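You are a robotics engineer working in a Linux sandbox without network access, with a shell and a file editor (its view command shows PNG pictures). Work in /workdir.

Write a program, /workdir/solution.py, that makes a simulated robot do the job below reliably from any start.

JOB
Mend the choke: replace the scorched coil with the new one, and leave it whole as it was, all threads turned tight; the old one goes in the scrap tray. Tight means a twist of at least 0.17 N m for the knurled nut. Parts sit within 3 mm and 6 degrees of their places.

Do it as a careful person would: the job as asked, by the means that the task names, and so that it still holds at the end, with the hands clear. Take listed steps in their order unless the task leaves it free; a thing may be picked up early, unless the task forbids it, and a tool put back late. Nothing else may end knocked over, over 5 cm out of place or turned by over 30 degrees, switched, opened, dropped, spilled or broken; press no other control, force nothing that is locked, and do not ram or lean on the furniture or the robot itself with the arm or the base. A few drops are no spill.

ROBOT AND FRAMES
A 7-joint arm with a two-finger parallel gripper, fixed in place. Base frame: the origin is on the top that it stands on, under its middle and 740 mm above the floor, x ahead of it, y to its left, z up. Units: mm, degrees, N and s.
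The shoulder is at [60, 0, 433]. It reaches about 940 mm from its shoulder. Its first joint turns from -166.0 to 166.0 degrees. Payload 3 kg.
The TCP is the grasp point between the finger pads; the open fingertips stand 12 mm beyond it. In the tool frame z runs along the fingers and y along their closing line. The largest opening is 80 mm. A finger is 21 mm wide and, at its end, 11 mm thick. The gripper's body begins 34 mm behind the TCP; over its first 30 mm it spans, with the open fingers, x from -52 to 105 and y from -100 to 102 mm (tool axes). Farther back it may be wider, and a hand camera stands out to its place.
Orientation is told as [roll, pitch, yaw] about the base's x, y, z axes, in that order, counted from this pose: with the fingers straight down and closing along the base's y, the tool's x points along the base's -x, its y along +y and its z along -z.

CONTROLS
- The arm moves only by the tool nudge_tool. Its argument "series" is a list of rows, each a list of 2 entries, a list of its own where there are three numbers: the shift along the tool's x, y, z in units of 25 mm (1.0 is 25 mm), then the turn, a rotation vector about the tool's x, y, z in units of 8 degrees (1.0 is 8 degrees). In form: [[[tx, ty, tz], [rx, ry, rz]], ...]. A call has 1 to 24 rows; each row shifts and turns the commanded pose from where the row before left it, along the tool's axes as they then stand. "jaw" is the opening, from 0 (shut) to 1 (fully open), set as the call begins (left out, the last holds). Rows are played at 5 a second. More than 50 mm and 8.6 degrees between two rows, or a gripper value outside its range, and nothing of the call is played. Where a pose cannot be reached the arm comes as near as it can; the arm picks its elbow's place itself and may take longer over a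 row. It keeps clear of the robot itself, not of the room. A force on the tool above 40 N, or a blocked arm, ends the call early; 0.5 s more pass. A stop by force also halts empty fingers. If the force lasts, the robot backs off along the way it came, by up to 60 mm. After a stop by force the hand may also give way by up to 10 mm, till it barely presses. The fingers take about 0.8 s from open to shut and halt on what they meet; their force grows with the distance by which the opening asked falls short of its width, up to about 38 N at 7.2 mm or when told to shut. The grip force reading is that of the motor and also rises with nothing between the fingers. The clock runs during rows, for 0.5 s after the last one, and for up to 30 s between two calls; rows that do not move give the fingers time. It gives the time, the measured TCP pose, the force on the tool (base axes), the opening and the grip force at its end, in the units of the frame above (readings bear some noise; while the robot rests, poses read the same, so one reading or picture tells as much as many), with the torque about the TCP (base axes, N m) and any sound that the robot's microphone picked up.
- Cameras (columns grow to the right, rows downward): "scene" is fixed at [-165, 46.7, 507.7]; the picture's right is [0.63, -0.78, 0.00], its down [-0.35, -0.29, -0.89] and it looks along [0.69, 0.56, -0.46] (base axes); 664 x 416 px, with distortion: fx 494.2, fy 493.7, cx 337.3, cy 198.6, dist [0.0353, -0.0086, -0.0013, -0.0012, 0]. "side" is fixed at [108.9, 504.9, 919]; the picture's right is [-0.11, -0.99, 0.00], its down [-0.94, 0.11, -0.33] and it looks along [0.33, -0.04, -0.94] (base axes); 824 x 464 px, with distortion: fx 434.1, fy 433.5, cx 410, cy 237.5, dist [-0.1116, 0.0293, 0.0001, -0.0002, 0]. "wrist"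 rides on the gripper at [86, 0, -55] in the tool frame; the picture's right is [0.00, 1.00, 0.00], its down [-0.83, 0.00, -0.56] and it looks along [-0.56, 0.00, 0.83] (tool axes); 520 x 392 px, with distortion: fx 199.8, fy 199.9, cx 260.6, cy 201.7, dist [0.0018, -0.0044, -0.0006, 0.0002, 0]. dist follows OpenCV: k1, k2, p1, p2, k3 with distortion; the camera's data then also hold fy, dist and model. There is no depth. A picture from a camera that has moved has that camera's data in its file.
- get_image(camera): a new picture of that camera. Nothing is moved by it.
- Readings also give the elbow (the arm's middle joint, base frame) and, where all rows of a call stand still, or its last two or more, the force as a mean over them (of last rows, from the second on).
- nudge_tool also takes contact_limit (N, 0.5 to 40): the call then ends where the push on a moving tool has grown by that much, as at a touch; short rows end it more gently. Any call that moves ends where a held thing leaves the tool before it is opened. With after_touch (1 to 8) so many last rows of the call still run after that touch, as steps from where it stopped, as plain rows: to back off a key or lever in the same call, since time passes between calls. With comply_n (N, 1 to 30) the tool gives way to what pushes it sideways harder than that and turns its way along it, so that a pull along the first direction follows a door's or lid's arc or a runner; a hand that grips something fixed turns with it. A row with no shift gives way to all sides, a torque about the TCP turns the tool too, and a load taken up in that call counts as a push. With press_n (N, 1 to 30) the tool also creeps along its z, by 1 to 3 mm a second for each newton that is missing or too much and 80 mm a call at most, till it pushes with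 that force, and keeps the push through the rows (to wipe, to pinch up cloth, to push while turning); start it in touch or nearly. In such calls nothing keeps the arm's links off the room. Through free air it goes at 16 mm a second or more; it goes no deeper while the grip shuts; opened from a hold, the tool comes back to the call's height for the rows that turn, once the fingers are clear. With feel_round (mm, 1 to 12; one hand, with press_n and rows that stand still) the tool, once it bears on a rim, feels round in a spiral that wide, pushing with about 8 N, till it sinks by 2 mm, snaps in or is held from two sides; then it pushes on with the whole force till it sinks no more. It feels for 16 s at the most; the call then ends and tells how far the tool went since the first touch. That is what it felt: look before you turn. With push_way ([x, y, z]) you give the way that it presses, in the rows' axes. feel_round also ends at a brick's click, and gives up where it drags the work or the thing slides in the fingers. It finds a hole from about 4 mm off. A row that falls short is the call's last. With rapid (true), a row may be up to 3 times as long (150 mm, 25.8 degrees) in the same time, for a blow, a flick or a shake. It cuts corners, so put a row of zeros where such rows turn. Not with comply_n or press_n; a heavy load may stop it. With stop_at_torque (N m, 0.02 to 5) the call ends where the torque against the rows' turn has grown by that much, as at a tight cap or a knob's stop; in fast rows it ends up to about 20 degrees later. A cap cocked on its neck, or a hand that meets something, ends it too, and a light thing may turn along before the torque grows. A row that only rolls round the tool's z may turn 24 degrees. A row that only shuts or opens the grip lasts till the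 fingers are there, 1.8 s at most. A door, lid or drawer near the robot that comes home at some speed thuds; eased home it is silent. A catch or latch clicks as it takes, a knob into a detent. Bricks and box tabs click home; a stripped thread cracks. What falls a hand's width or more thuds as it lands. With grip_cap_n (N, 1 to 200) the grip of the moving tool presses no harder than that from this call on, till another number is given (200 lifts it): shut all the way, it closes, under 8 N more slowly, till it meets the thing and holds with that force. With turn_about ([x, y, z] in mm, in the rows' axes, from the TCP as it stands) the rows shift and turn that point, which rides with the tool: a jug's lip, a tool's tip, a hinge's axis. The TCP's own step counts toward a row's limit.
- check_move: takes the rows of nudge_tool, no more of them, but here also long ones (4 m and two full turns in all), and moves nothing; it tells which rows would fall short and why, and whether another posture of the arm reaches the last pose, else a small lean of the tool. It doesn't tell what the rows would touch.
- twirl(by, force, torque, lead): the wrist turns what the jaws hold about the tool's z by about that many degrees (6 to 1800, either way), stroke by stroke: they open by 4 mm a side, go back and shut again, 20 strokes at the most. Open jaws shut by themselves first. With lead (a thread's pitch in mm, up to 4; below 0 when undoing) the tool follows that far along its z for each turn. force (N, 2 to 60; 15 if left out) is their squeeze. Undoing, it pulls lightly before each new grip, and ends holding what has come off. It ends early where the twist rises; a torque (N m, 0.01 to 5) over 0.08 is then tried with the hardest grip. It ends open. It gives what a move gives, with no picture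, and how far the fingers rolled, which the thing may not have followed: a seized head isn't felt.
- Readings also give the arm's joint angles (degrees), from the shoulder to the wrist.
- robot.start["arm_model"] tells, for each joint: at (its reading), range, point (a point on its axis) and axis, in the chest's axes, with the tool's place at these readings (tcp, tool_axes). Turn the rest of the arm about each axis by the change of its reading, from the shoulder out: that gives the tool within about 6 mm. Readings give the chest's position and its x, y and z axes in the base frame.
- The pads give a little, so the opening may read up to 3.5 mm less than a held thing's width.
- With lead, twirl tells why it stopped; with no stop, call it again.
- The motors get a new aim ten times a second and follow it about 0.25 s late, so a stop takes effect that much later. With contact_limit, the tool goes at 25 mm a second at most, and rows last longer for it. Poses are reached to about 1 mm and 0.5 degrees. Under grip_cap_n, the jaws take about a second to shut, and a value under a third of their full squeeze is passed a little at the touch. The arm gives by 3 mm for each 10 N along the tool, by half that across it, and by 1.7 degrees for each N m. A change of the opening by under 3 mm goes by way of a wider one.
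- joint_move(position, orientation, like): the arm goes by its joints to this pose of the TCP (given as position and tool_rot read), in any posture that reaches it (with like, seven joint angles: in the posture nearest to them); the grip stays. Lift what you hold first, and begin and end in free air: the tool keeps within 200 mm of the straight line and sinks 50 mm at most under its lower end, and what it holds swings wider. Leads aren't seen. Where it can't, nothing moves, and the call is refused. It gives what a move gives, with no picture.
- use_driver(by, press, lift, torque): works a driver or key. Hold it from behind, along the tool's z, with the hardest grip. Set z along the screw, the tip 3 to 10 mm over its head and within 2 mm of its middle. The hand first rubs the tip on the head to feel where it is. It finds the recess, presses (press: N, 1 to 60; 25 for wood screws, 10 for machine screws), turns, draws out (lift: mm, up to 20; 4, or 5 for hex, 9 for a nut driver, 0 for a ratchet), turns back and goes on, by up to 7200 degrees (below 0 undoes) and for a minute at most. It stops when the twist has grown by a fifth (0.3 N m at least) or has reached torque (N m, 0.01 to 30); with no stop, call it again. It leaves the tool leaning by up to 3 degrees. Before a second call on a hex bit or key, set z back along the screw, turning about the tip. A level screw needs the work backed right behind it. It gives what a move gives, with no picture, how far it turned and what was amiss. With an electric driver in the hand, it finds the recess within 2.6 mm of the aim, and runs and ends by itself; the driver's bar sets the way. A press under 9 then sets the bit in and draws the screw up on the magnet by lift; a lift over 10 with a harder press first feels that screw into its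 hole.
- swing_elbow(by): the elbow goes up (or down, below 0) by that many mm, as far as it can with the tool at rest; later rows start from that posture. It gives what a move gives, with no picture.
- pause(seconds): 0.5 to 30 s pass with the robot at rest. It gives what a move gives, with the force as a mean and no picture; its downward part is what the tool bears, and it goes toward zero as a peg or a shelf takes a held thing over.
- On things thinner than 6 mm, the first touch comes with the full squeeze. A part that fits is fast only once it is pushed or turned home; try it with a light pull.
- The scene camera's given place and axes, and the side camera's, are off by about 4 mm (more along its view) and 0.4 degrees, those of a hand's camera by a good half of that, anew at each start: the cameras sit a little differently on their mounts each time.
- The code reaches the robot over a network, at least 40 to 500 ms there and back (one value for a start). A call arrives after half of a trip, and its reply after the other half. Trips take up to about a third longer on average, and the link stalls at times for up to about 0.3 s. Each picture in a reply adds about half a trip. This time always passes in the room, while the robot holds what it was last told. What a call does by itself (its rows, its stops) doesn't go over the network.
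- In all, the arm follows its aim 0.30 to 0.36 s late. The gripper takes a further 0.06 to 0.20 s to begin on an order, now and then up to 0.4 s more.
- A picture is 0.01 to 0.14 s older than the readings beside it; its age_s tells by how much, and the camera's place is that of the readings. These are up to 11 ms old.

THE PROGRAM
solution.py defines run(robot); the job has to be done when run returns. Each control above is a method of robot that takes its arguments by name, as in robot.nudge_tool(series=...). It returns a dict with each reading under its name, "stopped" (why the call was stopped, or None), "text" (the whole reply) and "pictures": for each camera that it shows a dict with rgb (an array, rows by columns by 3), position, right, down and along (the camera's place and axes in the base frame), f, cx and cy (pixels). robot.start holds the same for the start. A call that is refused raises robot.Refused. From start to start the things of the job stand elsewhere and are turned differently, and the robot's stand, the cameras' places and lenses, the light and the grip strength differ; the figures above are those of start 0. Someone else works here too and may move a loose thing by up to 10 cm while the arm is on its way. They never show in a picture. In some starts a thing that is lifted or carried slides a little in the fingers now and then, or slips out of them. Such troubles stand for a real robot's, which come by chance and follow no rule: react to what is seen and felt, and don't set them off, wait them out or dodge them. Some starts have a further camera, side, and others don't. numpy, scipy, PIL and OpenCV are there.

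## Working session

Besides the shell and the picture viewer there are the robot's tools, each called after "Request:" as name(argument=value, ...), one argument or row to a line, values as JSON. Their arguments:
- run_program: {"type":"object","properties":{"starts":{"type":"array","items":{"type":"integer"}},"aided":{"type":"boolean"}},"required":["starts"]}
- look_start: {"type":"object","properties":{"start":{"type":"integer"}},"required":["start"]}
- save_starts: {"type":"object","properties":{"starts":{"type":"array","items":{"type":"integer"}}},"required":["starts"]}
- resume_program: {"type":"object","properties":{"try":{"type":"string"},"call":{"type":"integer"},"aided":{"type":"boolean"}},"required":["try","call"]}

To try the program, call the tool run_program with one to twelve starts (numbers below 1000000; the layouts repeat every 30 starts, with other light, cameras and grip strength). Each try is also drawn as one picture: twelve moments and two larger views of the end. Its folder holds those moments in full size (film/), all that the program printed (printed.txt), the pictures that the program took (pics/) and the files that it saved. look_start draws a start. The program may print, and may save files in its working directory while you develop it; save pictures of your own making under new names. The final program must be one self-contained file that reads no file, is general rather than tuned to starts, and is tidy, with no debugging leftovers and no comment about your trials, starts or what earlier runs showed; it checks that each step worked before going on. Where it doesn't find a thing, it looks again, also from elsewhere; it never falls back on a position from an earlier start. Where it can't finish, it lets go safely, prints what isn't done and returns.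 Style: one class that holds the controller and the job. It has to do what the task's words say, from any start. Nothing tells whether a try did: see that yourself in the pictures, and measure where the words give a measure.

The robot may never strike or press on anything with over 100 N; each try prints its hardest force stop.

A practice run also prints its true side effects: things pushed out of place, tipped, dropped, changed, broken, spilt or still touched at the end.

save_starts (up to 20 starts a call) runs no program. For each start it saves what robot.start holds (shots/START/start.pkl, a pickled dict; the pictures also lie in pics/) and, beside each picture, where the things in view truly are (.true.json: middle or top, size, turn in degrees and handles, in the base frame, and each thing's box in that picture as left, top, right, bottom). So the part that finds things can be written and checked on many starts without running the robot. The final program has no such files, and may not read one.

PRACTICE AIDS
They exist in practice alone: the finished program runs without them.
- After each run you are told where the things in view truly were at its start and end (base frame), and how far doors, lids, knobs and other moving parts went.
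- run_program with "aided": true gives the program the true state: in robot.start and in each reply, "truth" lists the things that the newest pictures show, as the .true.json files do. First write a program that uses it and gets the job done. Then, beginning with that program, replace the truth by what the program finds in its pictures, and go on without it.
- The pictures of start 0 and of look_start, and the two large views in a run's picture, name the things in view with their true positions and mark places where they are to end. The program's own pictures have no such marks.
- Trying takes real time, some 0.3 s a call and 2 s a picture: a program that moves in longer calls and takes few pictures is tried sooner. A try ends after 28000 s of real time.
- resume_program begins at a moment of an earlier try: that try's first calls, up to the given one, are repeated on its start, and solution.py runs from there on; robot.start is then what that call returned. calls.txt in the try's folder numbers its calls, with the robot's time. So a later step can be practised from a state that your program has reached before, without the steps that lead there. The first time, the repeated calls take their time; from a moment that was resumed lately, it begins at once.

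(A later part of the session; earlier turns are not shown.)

View /tmp/m_side0.jpg

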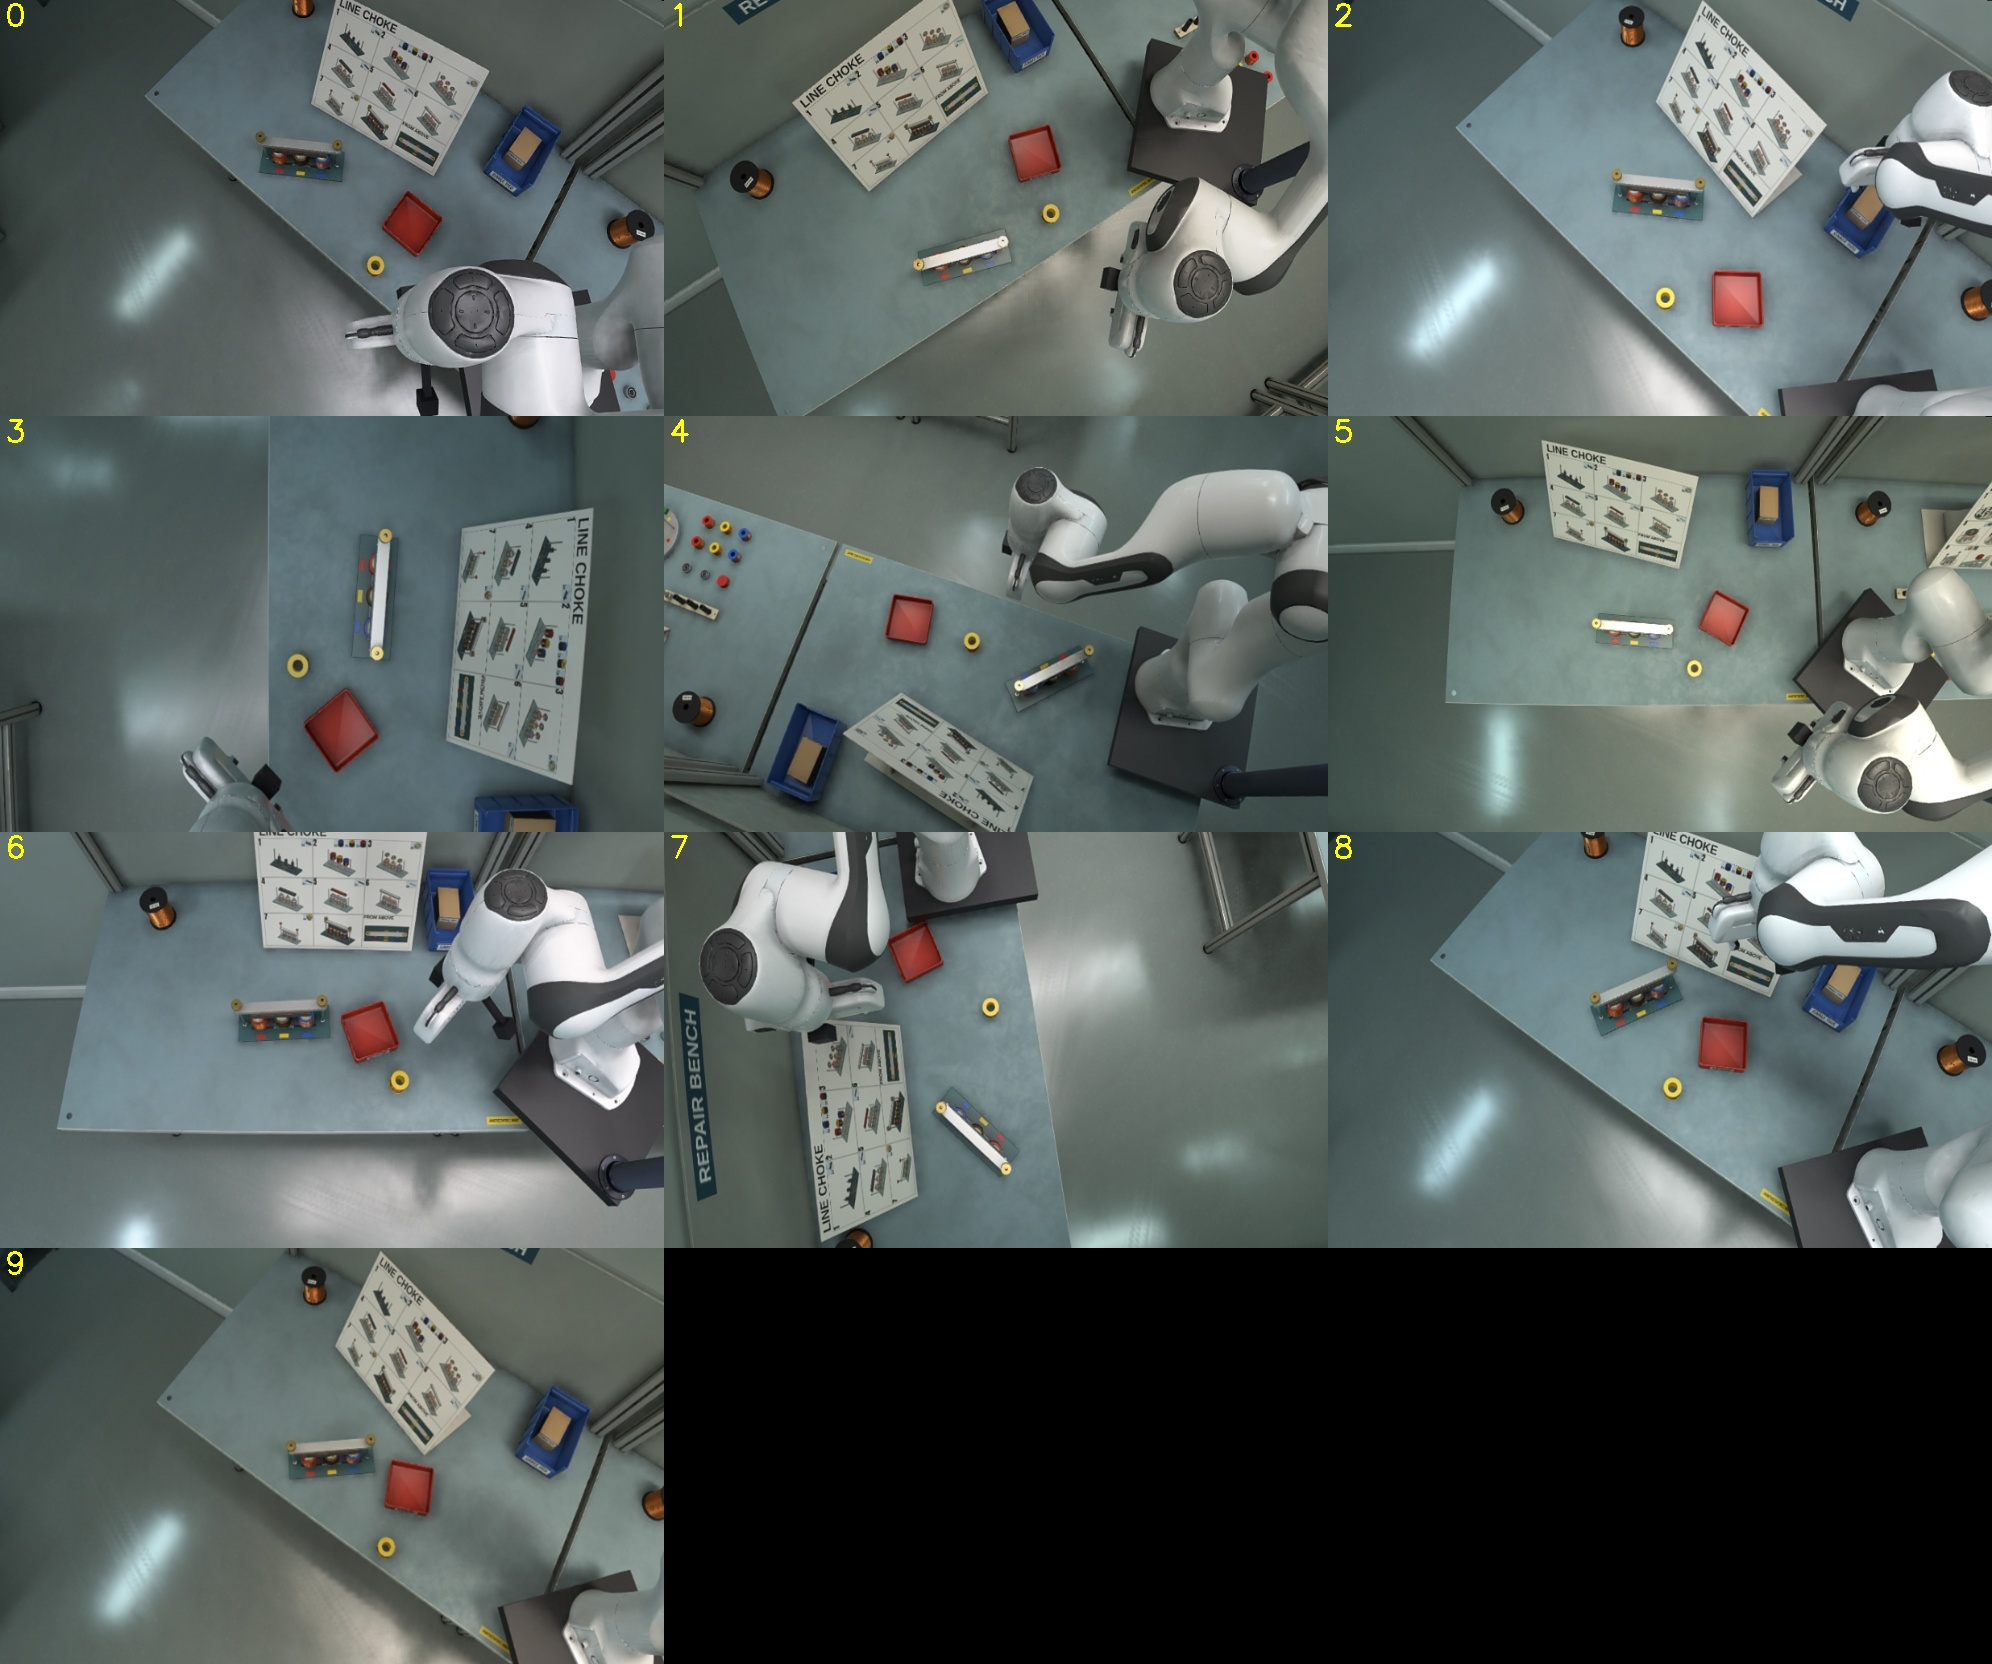

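View /tmp/m_scene0.jpg

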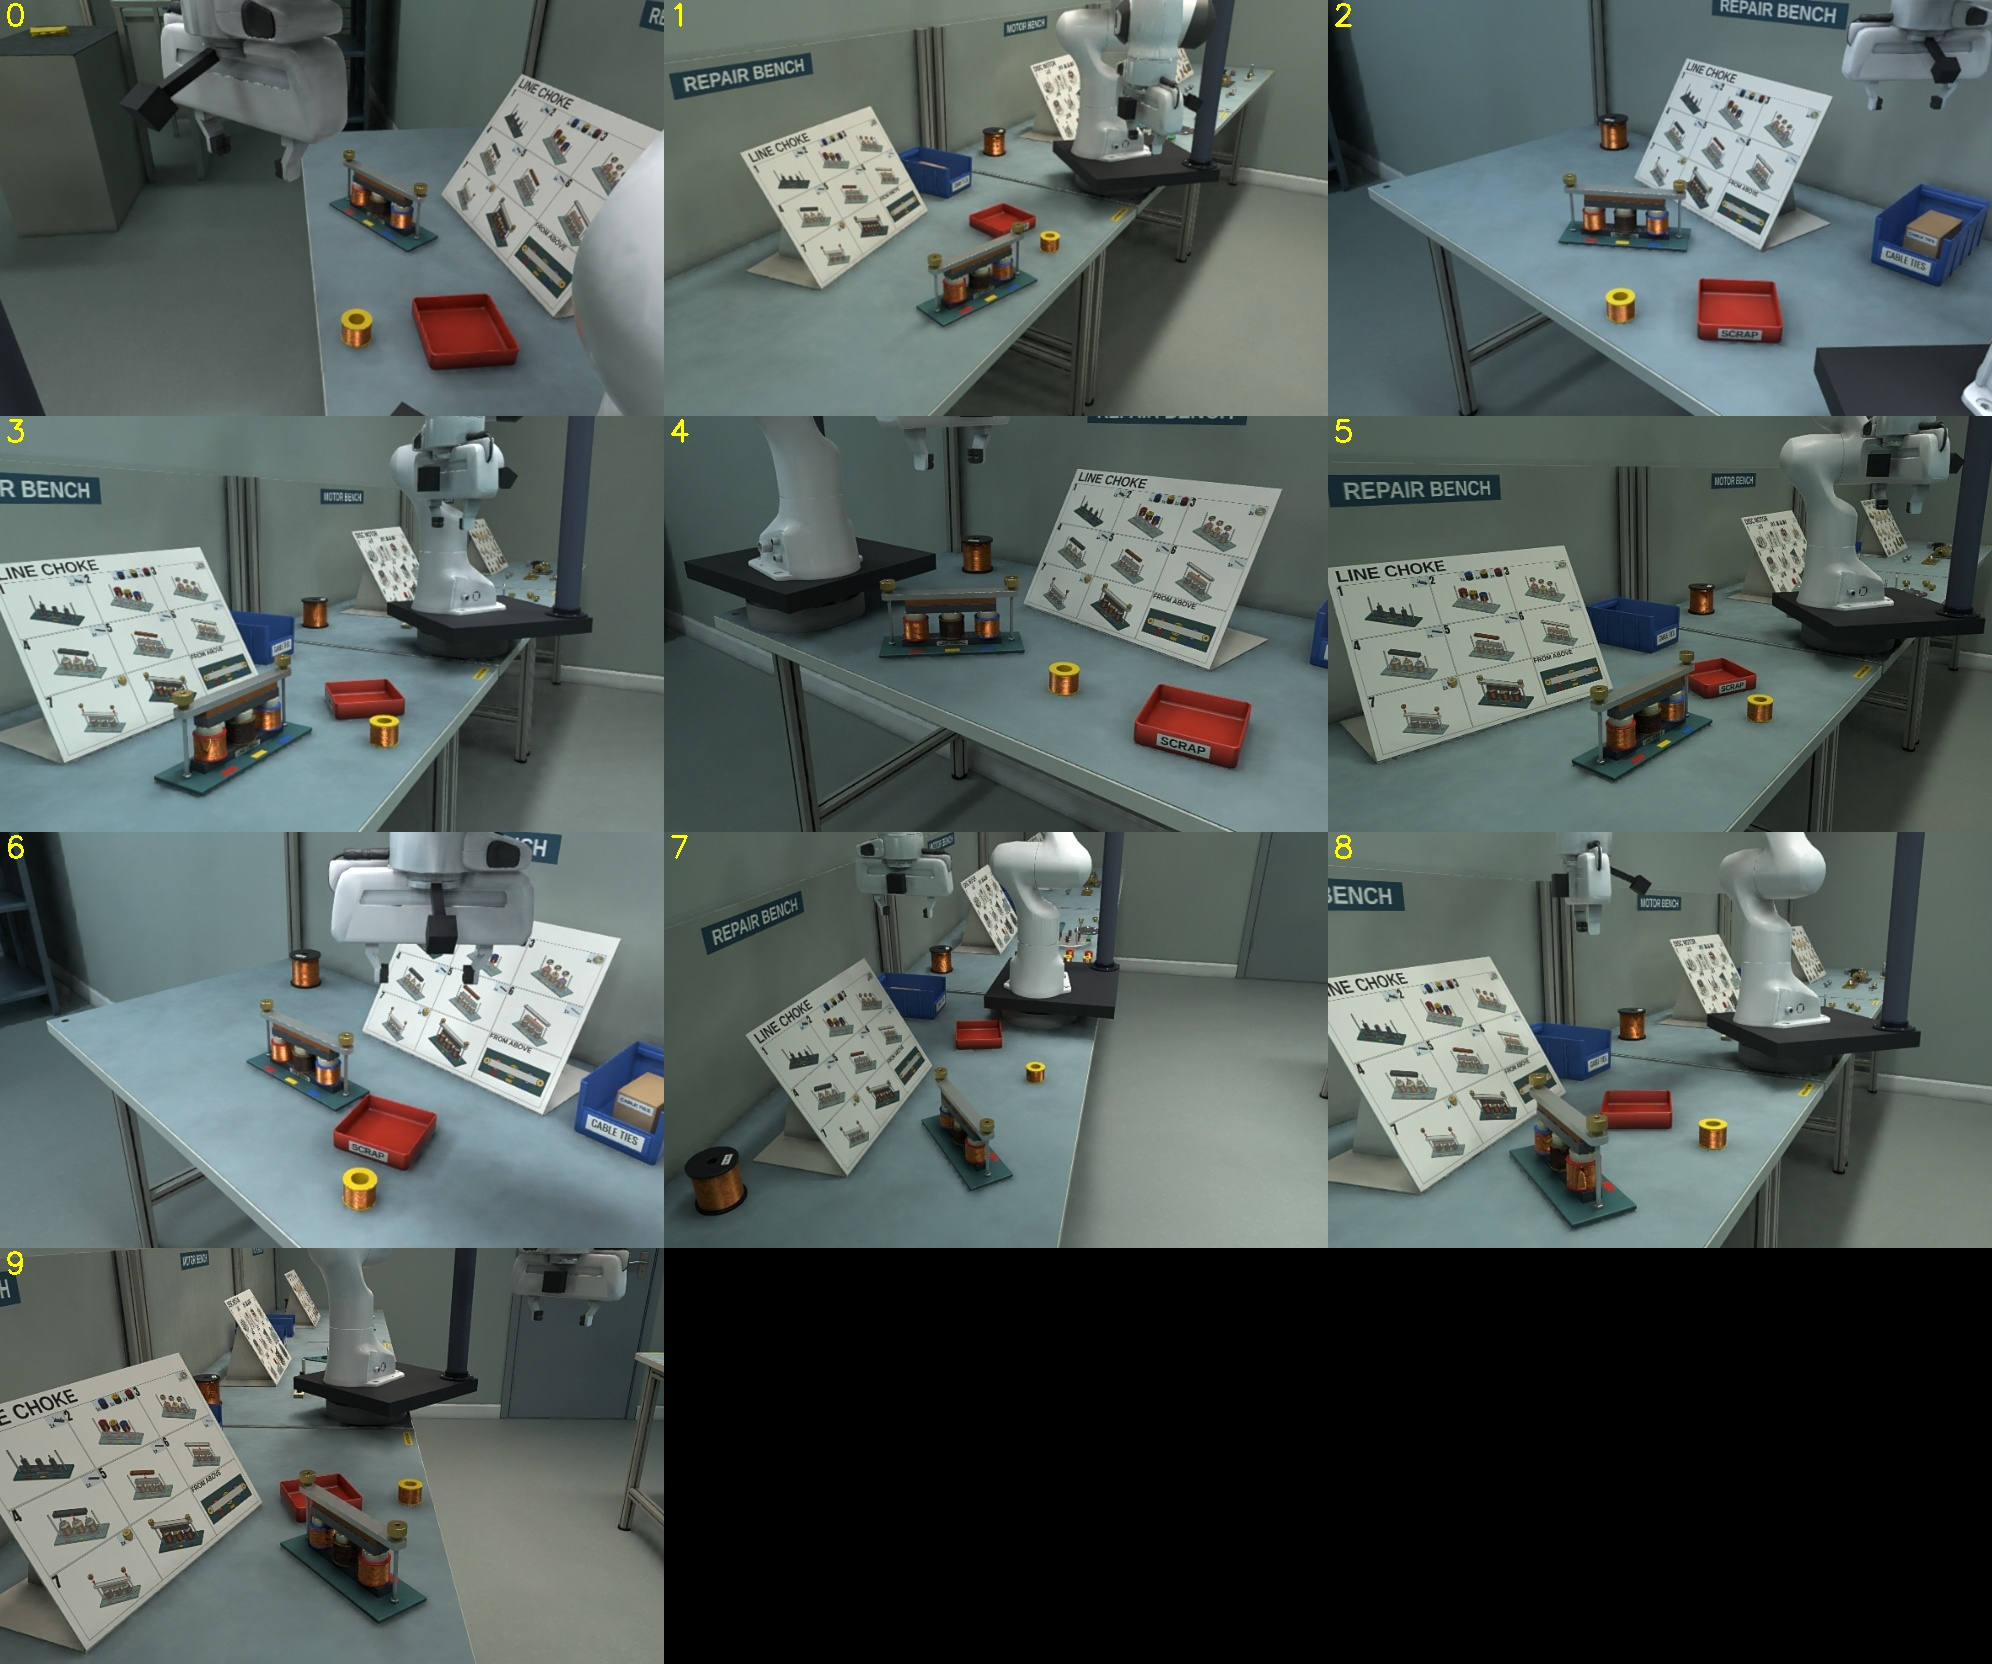

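```bash
cd /workdir; python3 - <<'E'
import cv2,numpy as np
ims=[]
for s in range(10,30):
    im=cv2.imread(f'shots/{s}/pics/000_side.png')
    im=cv2.resize(im,(494,278),interpolation=cv2.INTER_AREA); cv2.putText(im,str(s),(5,25),0,1,(0,255,255),2); ims.append(im)
cv2.imwrite(f'/tmp/a.jpg',np.vstack([np.hstack(ims[i*4:i*4+4]) for i in range(5)]))
E
cat shots/2/pics/000_side.true.json | python3 -c "
import json,sys
for t in json.load(sys.stdin)['things']: print(t)"| cut -c1-200 | tail -5
```

```text
{'name': 'knurled nut', 'centre': [583.0, 344.0, 111.0], 'size': [25.0, 25.0, 20.0], 'yaw': -100.0, 'tilt': 0, 'foot_top_z': [101.0, 121.0], 'box': [456, 198, 468, 211]}
{'name': 'scorched coil', 'centre': [601.0, 444.0, 39.0], 'size': [44.0, 44.0, 34.0], 'yaw': -100.0, 'tilt': 0, 'foot_top_z': [22.0, 56.0], 'box': [400, 215, 421, 229]}
{'name': 'scrap tray', 'top': [343.0, 270.0, 4.0], 'size': [110.0, 110.0], 'yaw': -96.0}
{'name': 'parts bin', 'centre': [520.0, -95.0, 45.0], 'size': [125.0, 200.0, 90.0], 'yaw': -135.0, 'tilt': 0, 'foot_top_z': [0.0, 90.0], 'handles': [[451.0, -27.0, 46.0]], 'box': [614, 207, 703, 289]}
{'name': 'cable tie packet', 'centre': [534.0, -109.0, 30.0], 'size': [60.0, 95.0, 52.0], 'yaw': -139.0, 'tilt': 0, 'foot_top_z': [4.0, 56.0], 'box': [641, 206, 689, 257]}
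```

View /tmp/a.jpg

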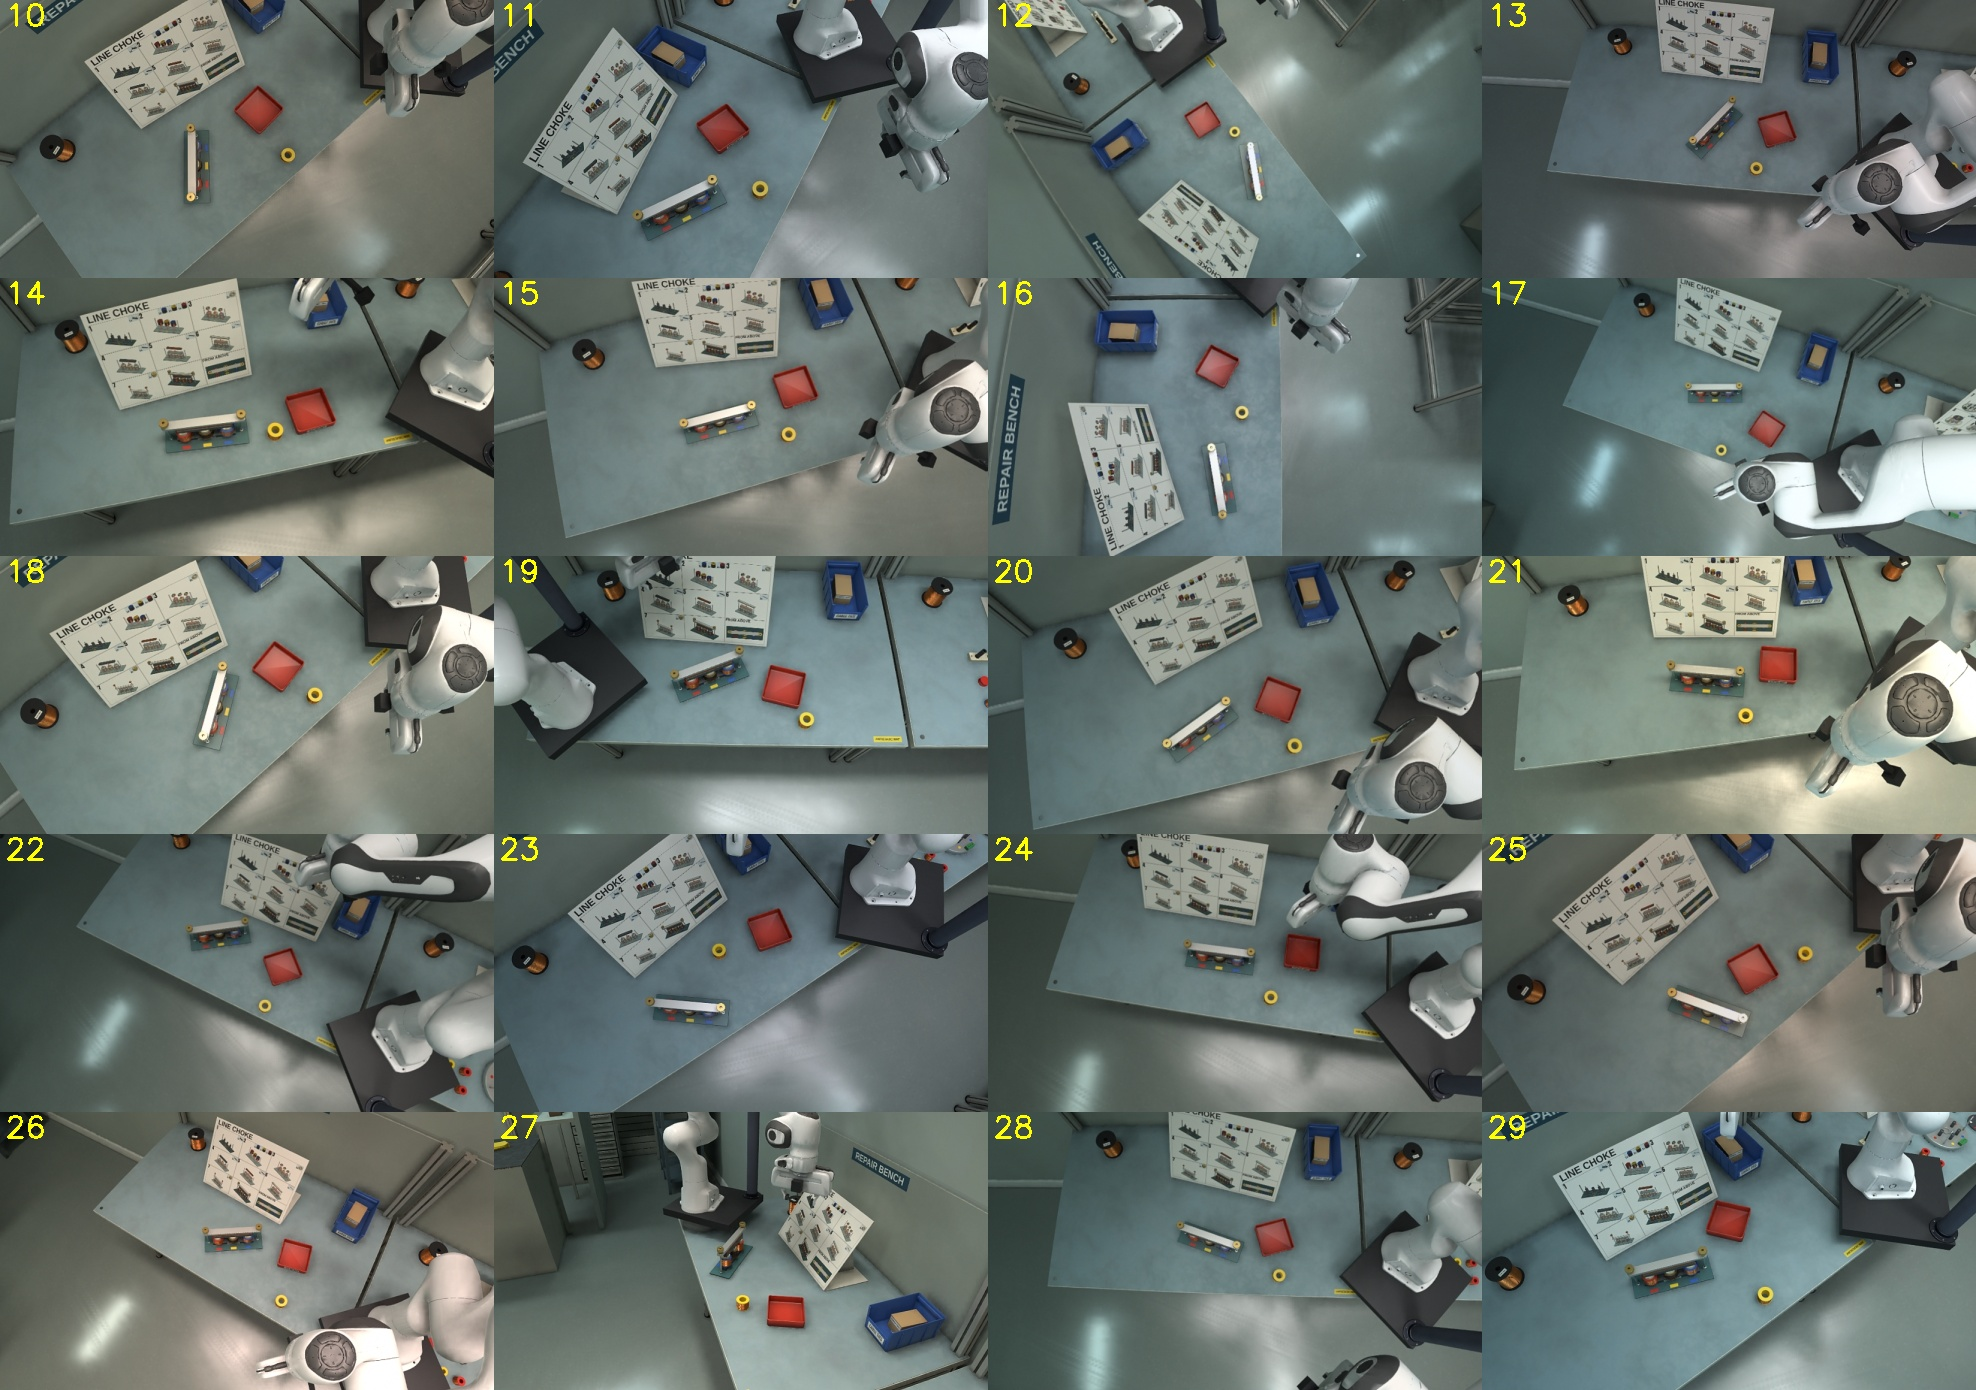

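```bash
mkdir -p /workdir/dev; cd /workdir; cat > solution.py <<'E'
import numpy as np, pickle, time
from scipy.spatial.transform import Rotation as Rot
R0=np.diag([-1.,1,-1])
def down(yaw,pitch=0): return Rot.from_euler('z',yaw,degrees=True).as_matrix()@Rot.from_euler('y',pitch,degrees=True).as_matrix()@R0
class J:
    def __init__(s,robot):
        s.r=robot; s.last=robot.start; s.n=0; s.log=[]
    def pose(s):
        return np.array(s.last['position'],float), Rot.from_euler('xyz',s.last['tool_rot'],degrees=True).as_matrix()@R0
    def rows(s,p,R,step=40,astep=8):
        p0,Ra=s.pose()
        rv=Rot.from_matrix(Ra.T@R).as_rotvec(degrees=True)
        n=int(max(1,np.ceil(np.linalg.norm(p-p0)/step),np.ceil(np.linalg.norm(rv)/astep)))
        out=[]
        for i in range(n):
            Ri=Ra@Rot.from_rotvec(rv*i/n,degrees=True).as_matrix()
            out.append([(Ri.T@(p-p0)/n/25).tolist(),(rv/n/8).tolist()])
        return out
    def go(s,p,R,**k):
        p=np.array(p,float)
        rows=s.rows(p,R)
        while rows:
            s.last=s.r.nudge_tool(series=rows[:24],**k); rows=rows[24:]
        q,Q=s.pose()
        print('go',p.round(1),'err',(q-p).round(2),Rot.from_matrix(R.T@Q).as_rotvec(degrees=True).round(2),s.last['stopped'],list(s.last.get('pictures',{})),s.last['clock'],s.last['joint angles'])
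    def snap(s):
        r=s.r.get_image(camera='wrist')
        s.log.append(dict(r))
        return r
def run(robot):
    j=J(robot)
    T={t['name']:t for t in robot.start['truth'] if 'centre' in t}
    c=np.array(T['choke core']['centre']); yaw=T['choke core']['yaw']
    a=np.radians(yaw); u=np.array([np.cos(a),np.sin(a),0]); v=np.array([-u[1],u[0],0])
    c[2]=0
    Z=np.array([0,0,1.])
    j.go(c-v*60+Z*300,down(yaw+90)); print(j.last['text']); r=j.snap(); print(r.keys(),r['text'])
    j.go(c-v*60+Z*300,down(yaw+90))
    j.go(c+Z*160,down(yaw+90)); j.snap()
    j.go(c-v*60+Z*90,down(yaw+90)); j.snap()
    j.go(c-v*60+Z*70,down(yaw+90,-25)); j.snap()
    j.go(c-v*60+Z*160,down(yaw+90)); j.snap()
    j.go(c-u*102+Z*140,down(yaw+90)); j.snap()
    j.go(c+u*102+Z*140,down(yaw+90)); j.snap()
    j.go(c+u*102+Z*140,down(yaw+135)); j.snap()
    j.go(c+u*102+Z*140,down(yaw+180)); j.snap()
    j.go(c+u*102+Z*300,down(yaw+90)); j.snap()
    j.go([700,320,300],down(-30,-25)); j.snap()
    print([m for m in dir(robot) if not m.startswith('_')])
    pickle.dump(j.log,open('log.pkl','wb'))
E
```

```text
(no output)
```

Request:
run_program(
  starts=[0],
  aided=true,
)

```text
start 0: the program ran to its end; ended at 35 s after 23 calls; force stops 0; side effects: none; picture: runs/003_start0/film.png
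truly, at the start (base frame, mm): choke core middle [577.0, 536.0, 57.0], turned -103.0 degrees; red choke coil middle [590.0, 595.0, 39.0], turned -103.0 degrees; spacer ring middle [590.0, 595.0, 62.0], turned -103.0 degrees; new coil middle [278.0, 371.0, 17.0], turned -122.0 degrees; spacer ring middle [577.0, 536.0, 62.0], turned -103.0 degrees; blue choke coil middle [563.0, 478.0, 39.0], turned -103.0 degrees; spacer ring middle [563.0, 478.0, 62.0], turned -103.0 degrees; iron yoke middle [577.0, 536.0, 74.0], turned -103.0 degrees; insulating bar middle [577.0, 536.0, 86.0], turned -103.0 degrees; clamp bar middle [577.0, 536.0, 96.0], turned -103.0 degrees; knurled nut middle [599.0, 636.0, 111.0], turned -103.0 degrees; knurled nut middle [554.0, 437.0, 111.0], turned -103.0 degrees; scorched coil middle [577.0, 536.0, 39.0], turned -103.0 degrees; scrap tray top [372.0, 254.0, 4.0], turned 44.0 degrees; scrap tray middle [372.0, 254.0, 15.0], turned 44.0 degrees
truly, at the end (base frame, mm): choke core middle [577.0, 536.0, 57.0], turned -103.0 degrees; red choke coil middle [590.0, 595.0, 39.0], turned -103.0 degrees; spacer ring middle [590.0, 595.0, 62.0], turned -103.0 degrees; new coil middle [278.0, 371.0, 17.0], turned -122.0 degrees; spacer ring middle [577.0, 536.0, 62.0], turned -103.0 degrees; blue choke coil middle [563.0, 478.0, 39.0], turned -103.0 degrees; spacer ring middle [563.0, 478.0, 62.0], turned -103.0 degrees; iron yoke middle [577.0, 536.0, 74.0], turned -103.0 degrees; insulating bar middle [577.0, 536.0, 86.0], turned -103.0 degrees; clamp bar middle [577.0, 536.0, 96.0], turned -103.0 degrees; knurled nut middle [599.0, 636.0, 111.0], turned -103.0 degrees; knurled nut middle [554.0, 437.0, 111.0], turned -103.0 degrees;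 scorched coil middle [577.0, 536.0, 39.0], turned -103.0 degrees; scrap tray top [372.0, 254.0, 4.0], turned 44.0 degrees; leaflet middle [700.0, 270.0, 133.0], turned -128.0 degrees; scrap tray middle [372.0, 254.0, 15.0], turned 44.0 degrees
go [518.5 549.5 300. ] err [-0.24 -2.3   0.7 ] [ 0.1 -0.1 -0.2] None [] 3.2 [58.0, 37.2, -10.2, 84.5, 7.0, 59.0, 59.1]
clock: 3.2
position: [518.3, 547.2, 300.7]
tool_rot: [-0.1, -0.1, -12.8]
force: [-0.3, 0.9, -0.1]
torque: [-0.01, 0.03, 0.0]
opening: 80.0
gripper_force: 0.0
joint angles: [58.0, 37.2, -10.2, 84.5, 7.0, 59.0, 59.1]
elbow: [210.1, 207.5, 636.3]
joints allow a turn about the tool's z of: [70.0, -290.0]
chest position: [-0.1, -0.0, 432.9]
chest axes: [[1.0, 0.0, 0.0], [0.0, 1.0, 0.0], [0.0, 0.0, 1.0]]
dict_keys(['stopped', 'text', 'taken', 'truth', 'pictures']) taken
go [518.5 549.5 300. ] err [-0.14  0.8  -1.  ] [-0.3  0.2  0.3] None [] 5.2 [57.9, 37.6, -10.0, 84.1, 7.4, 58.8, 59.5]
go [577. 536. 160.] err [-2.9  0.4  3.4] [ 0.3 -0.2  0.1] None [] 7.1 [52.4, 55.1, -8.5, 74.3, 8.5, 51.5, 55.2]
go [518.5 549.5  90. ] err [ 1.66  0.7  -3.8 ] [ 0.   0.1 -0.3] None [] 9.6 [55.6, 59.2, -6.9, 79.5, 9.1, 41.9, 57.9]
go [518.5 549.5  70. ] err [1.36 0.6  0.8 ] [-0.06  0.1   0.09] None [] 12.3 [75.8, 63.5, -26.9, 87.1, -0.7, 26.2, 77.9]
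go [518.5 549.5 160. ] err [-1.44 -0.8   2.4 ] [-0.1 -0.2 -0.1] None [] 15.0 [58.0, 49.6, -9.6, 85.0, 10.0, 46.1, 57.7]
go [599.9 635.4 140. ] err [-21.35 -23.49   3.4 ] [ 0.2 -0.1 -0.1] None [] 18.1 [51.7, 82.9, -7.4, 25.3, 7.5, 72.2, 61.4]
go [554.1 436.6 140. ] err [ 0.85  2.59 -1.8 ] [-0.4  0.2  0.3] None [] 21.3 [44.8, 43.8, -3.5, 99.7, 4.7, 36.4, 51.8]
go [554.1 436.6 140. ] err [-0.55 -0.81  1.5 ] [ 0.2  0.1 -0.2] None [] 24.4 [36.9, 43.1, 4.9, 100.4, -5.9, 36.8, 13.1]
go [554.1 436.6 140. ] err [1.15 0.19 1.4 ] [0. 0. 0.] None [] 27.5 [28.6, 44.3, 13.7, 99.7, -15.6, 37.8, -26.1]
go [554.1 436.6 300. ] err [-0.25  0.09 -0.3 ] [-0.2 -0.1 -0. ] None [] 31.7 [41.7, 26.9, -0.2, 101.0, 0.2, 51.8, 54.4]
go [700. 320. 300.] err [-2.3 -0.6 -0.3] [ 0.2  0.2 -0. ] None [] 34.6 [44.7, 32.8, -17.2, 97.8, -19.5, 40.1, 75.0]
['Refused', 'start']
```

```bash
cd /workdir; ls runs/003_start0 runs/003_start0/pics runs/003_start0/film; cat runs/003_start0/calls.txt | cut -c1-150 | head -8; python3 - <<'E'
import json,glob,numpy as np
for s in range(30):
    T=json.load(open(f'shots/{s}/pics/000_side.true.json'))['things']
    print(s,sorted(int(np.hypot(t['centre'][0]-60,t['centre'][1])) for t in T if t['name']=='knurled nut'),end=' | ')
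import cv2
fs=sorted(glob.glob('runs/003_start0/pics/*wrist.png'));print(fs)
ims=[cv2.imread(f) for f in fs][-9:]
cv2.imwrite('/tmp/a.png',np.vstack([np.hstack(ims[i*3:i*3+3]) for i in range(3)]))
E
```

```text
runs/003_start0:
calls.txt
film
film.png
log.pkl
pics
printed.txt
solution.py

runs/003_start0/film:
00_0s.png
01_5s.png
02_5s.png
03_13s.png
04_13s.png
05_18s.png
06_18s.png
07_25s.png
08_25s.png
09_32s.png
10_32s.png
11_35s.png

runs/003_start0/pics:
000_scene.json
000_scene.png
000_side.json
000_side.png
000_wrist.json
000_wrist.png
002_wrist.json
002_wrist.png
006_wrist.json
006_wrist.png
008_wrist.json
008_wrist.png
011_wrist.json
011_wrist.png
013_wrist.json
013_wrist.png
016_wrist.json
016_wrist.png
018_wrist.json
018_wrist.png
021_wrist.json
021_wrist.png
023_wrist.json
023_wrist.png
026_wrist.json
026_wrist.png
028_wrist.json
028_wrist.png
1 3.2 s nudge_tool
2 3.6 s get_image
3 5.2 s nudge_tool
4 7.1 s nudge_tool
5 7.6 s get_image
6 9.6 s nudge_tool
7 10.1 s get_image
8 12.3 s nudge_tool
0 [659, 833] | 1 [586, 778] | 2 [625, 779] | 3 [616, 820] | 4 [209, 376] | 5 [582, 786] | 6 [625, 826] | 7 [541, 686] | 8 [663, 758] | 9 [672, 833] | 10 [733, 845] | 11 [582, 765] | 12 [641, 819] | 13 [612, 718] | 14 [612, 816] | 15 [628, 832] | 16 [676, 873] | 17 [561, 739] | 18 [607, 760] | 19 [319, 522] | 20 [638, 821] | 21 [557, 758] | 22 [636, 794] | 23 [647, 802] | 24 [593, 797] | 25 [654, 758] | 26 [575, 735] | 27 [281, 398] | 28 [575, 773] | 29 [594, 794] | ['runs/003_start0/pics/000_wrist.png', 'runs/003_start0/pics/002_wrist.png', 'runs/003_start0/pics/006_wrist.png', 'runs/003_start0/pics/008_wrist.png', 'runs/003_start0/pics/011_wrist.png', 'runs/003_start0/pics/013_wrist.png', 'runs/003_start0/pics/016_wrist.png', 'runs/003_start0/pics/018_wrist.png', 'runs/003_start0/pics/021_wrist.png',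 'runs/003_start0/pics/023_wrist.png', 'runs/003_start0/pics/026_wrist.png', 'runs/003_start0/pics/028_wrist.png']
```

View /tmp/a.png

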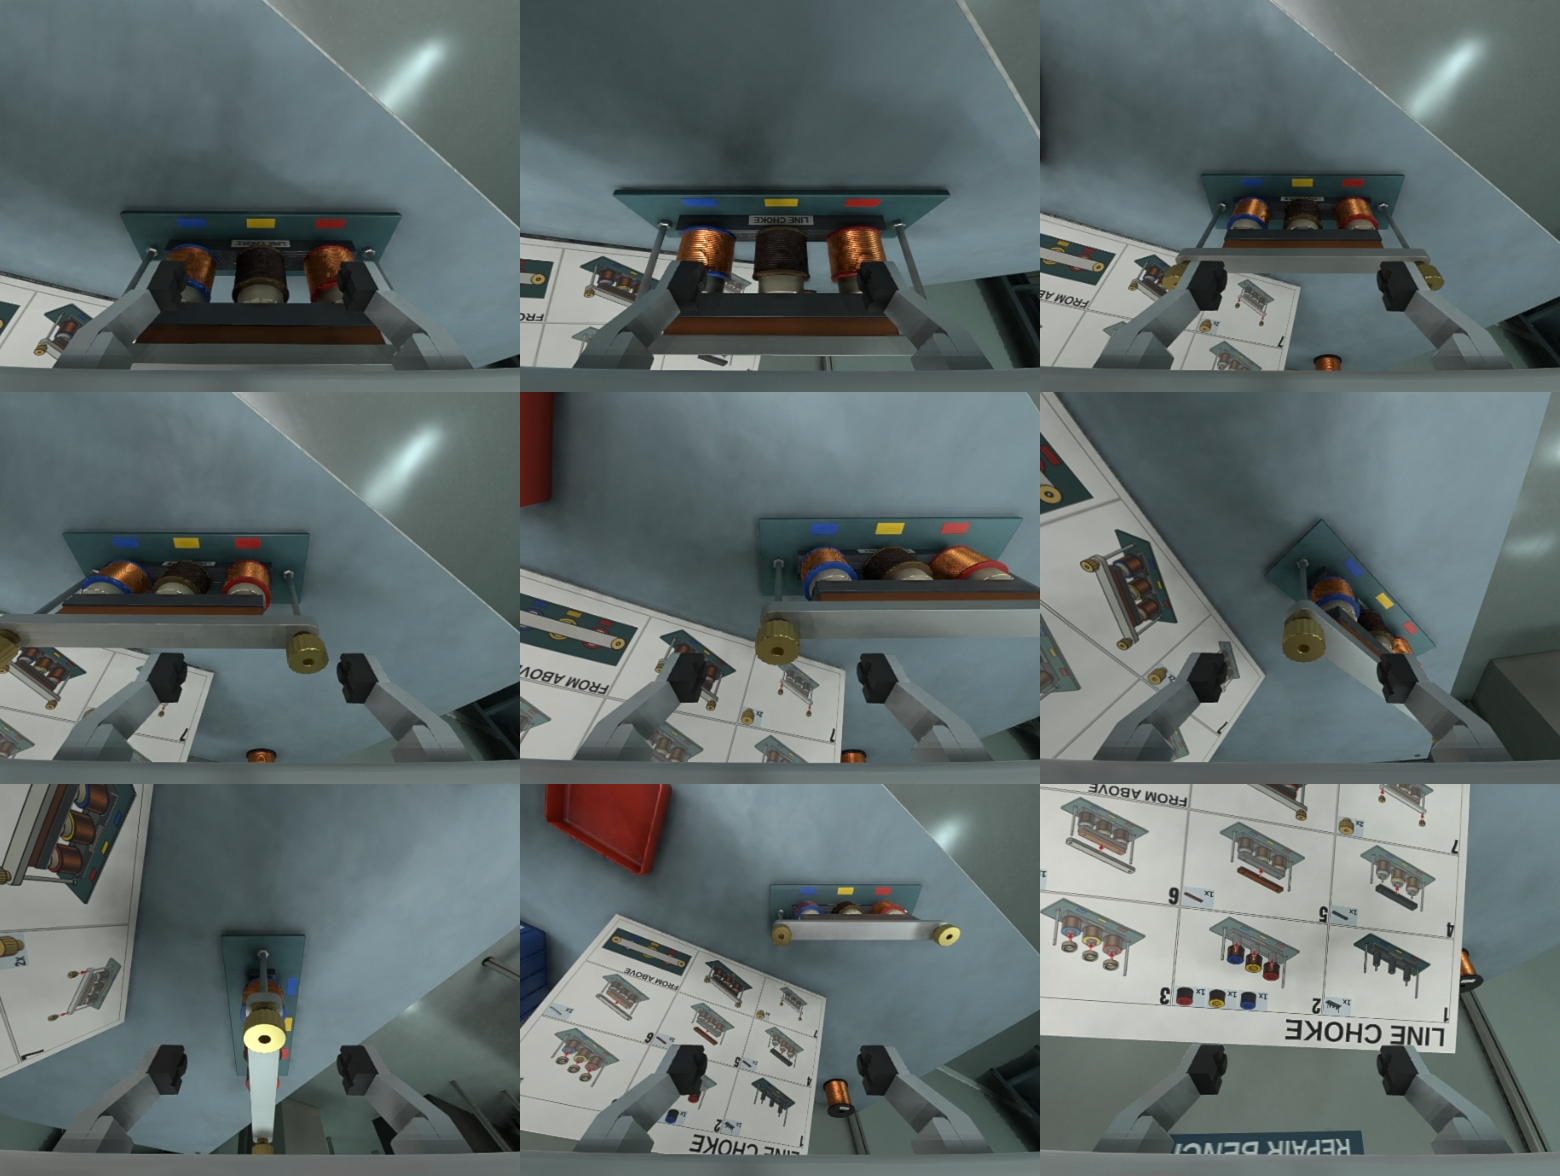

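```bash
cd /workdir; python3 - <<'E'
import cv2,numpy as np
P='runs/003_start0/pics/'
a=cv2.imread(P+'028_wrist.png')[0:270,0:440][::-1,::-1]
a=cv2.resize(a,None,fx=3.5,fy=3.5,interpolation=cv2.INTER_CUBIC)
b=cv2.resize(cv2.imread(P+'016_wrist.png')[120:290,230:340],None,fx=3.5,fy=3.5,interpolation=cv2.INTER_CUBIC)
c=cv2.resize(cv2.imread(P+'021_wrist.png')[120:290,220:385],None,fx=3.5,fy=3.5,interpolation=cv2.INTER_CUBIC)
d=cv2.resize(cv2.imread(P+'011_wrist.png')[180:350,180:345],None,fx=3.5,fy=3.5,interpolation=cv2.INTER_CUBIC)
r=np.hstack([b,c,d]); w=min(r.shape[1],a.shape[1])
cv2.imwrite('/tmp/a.png',np.vstack([a[:,:w],r[:,:w]]))
E
```

```text
(no output)
```

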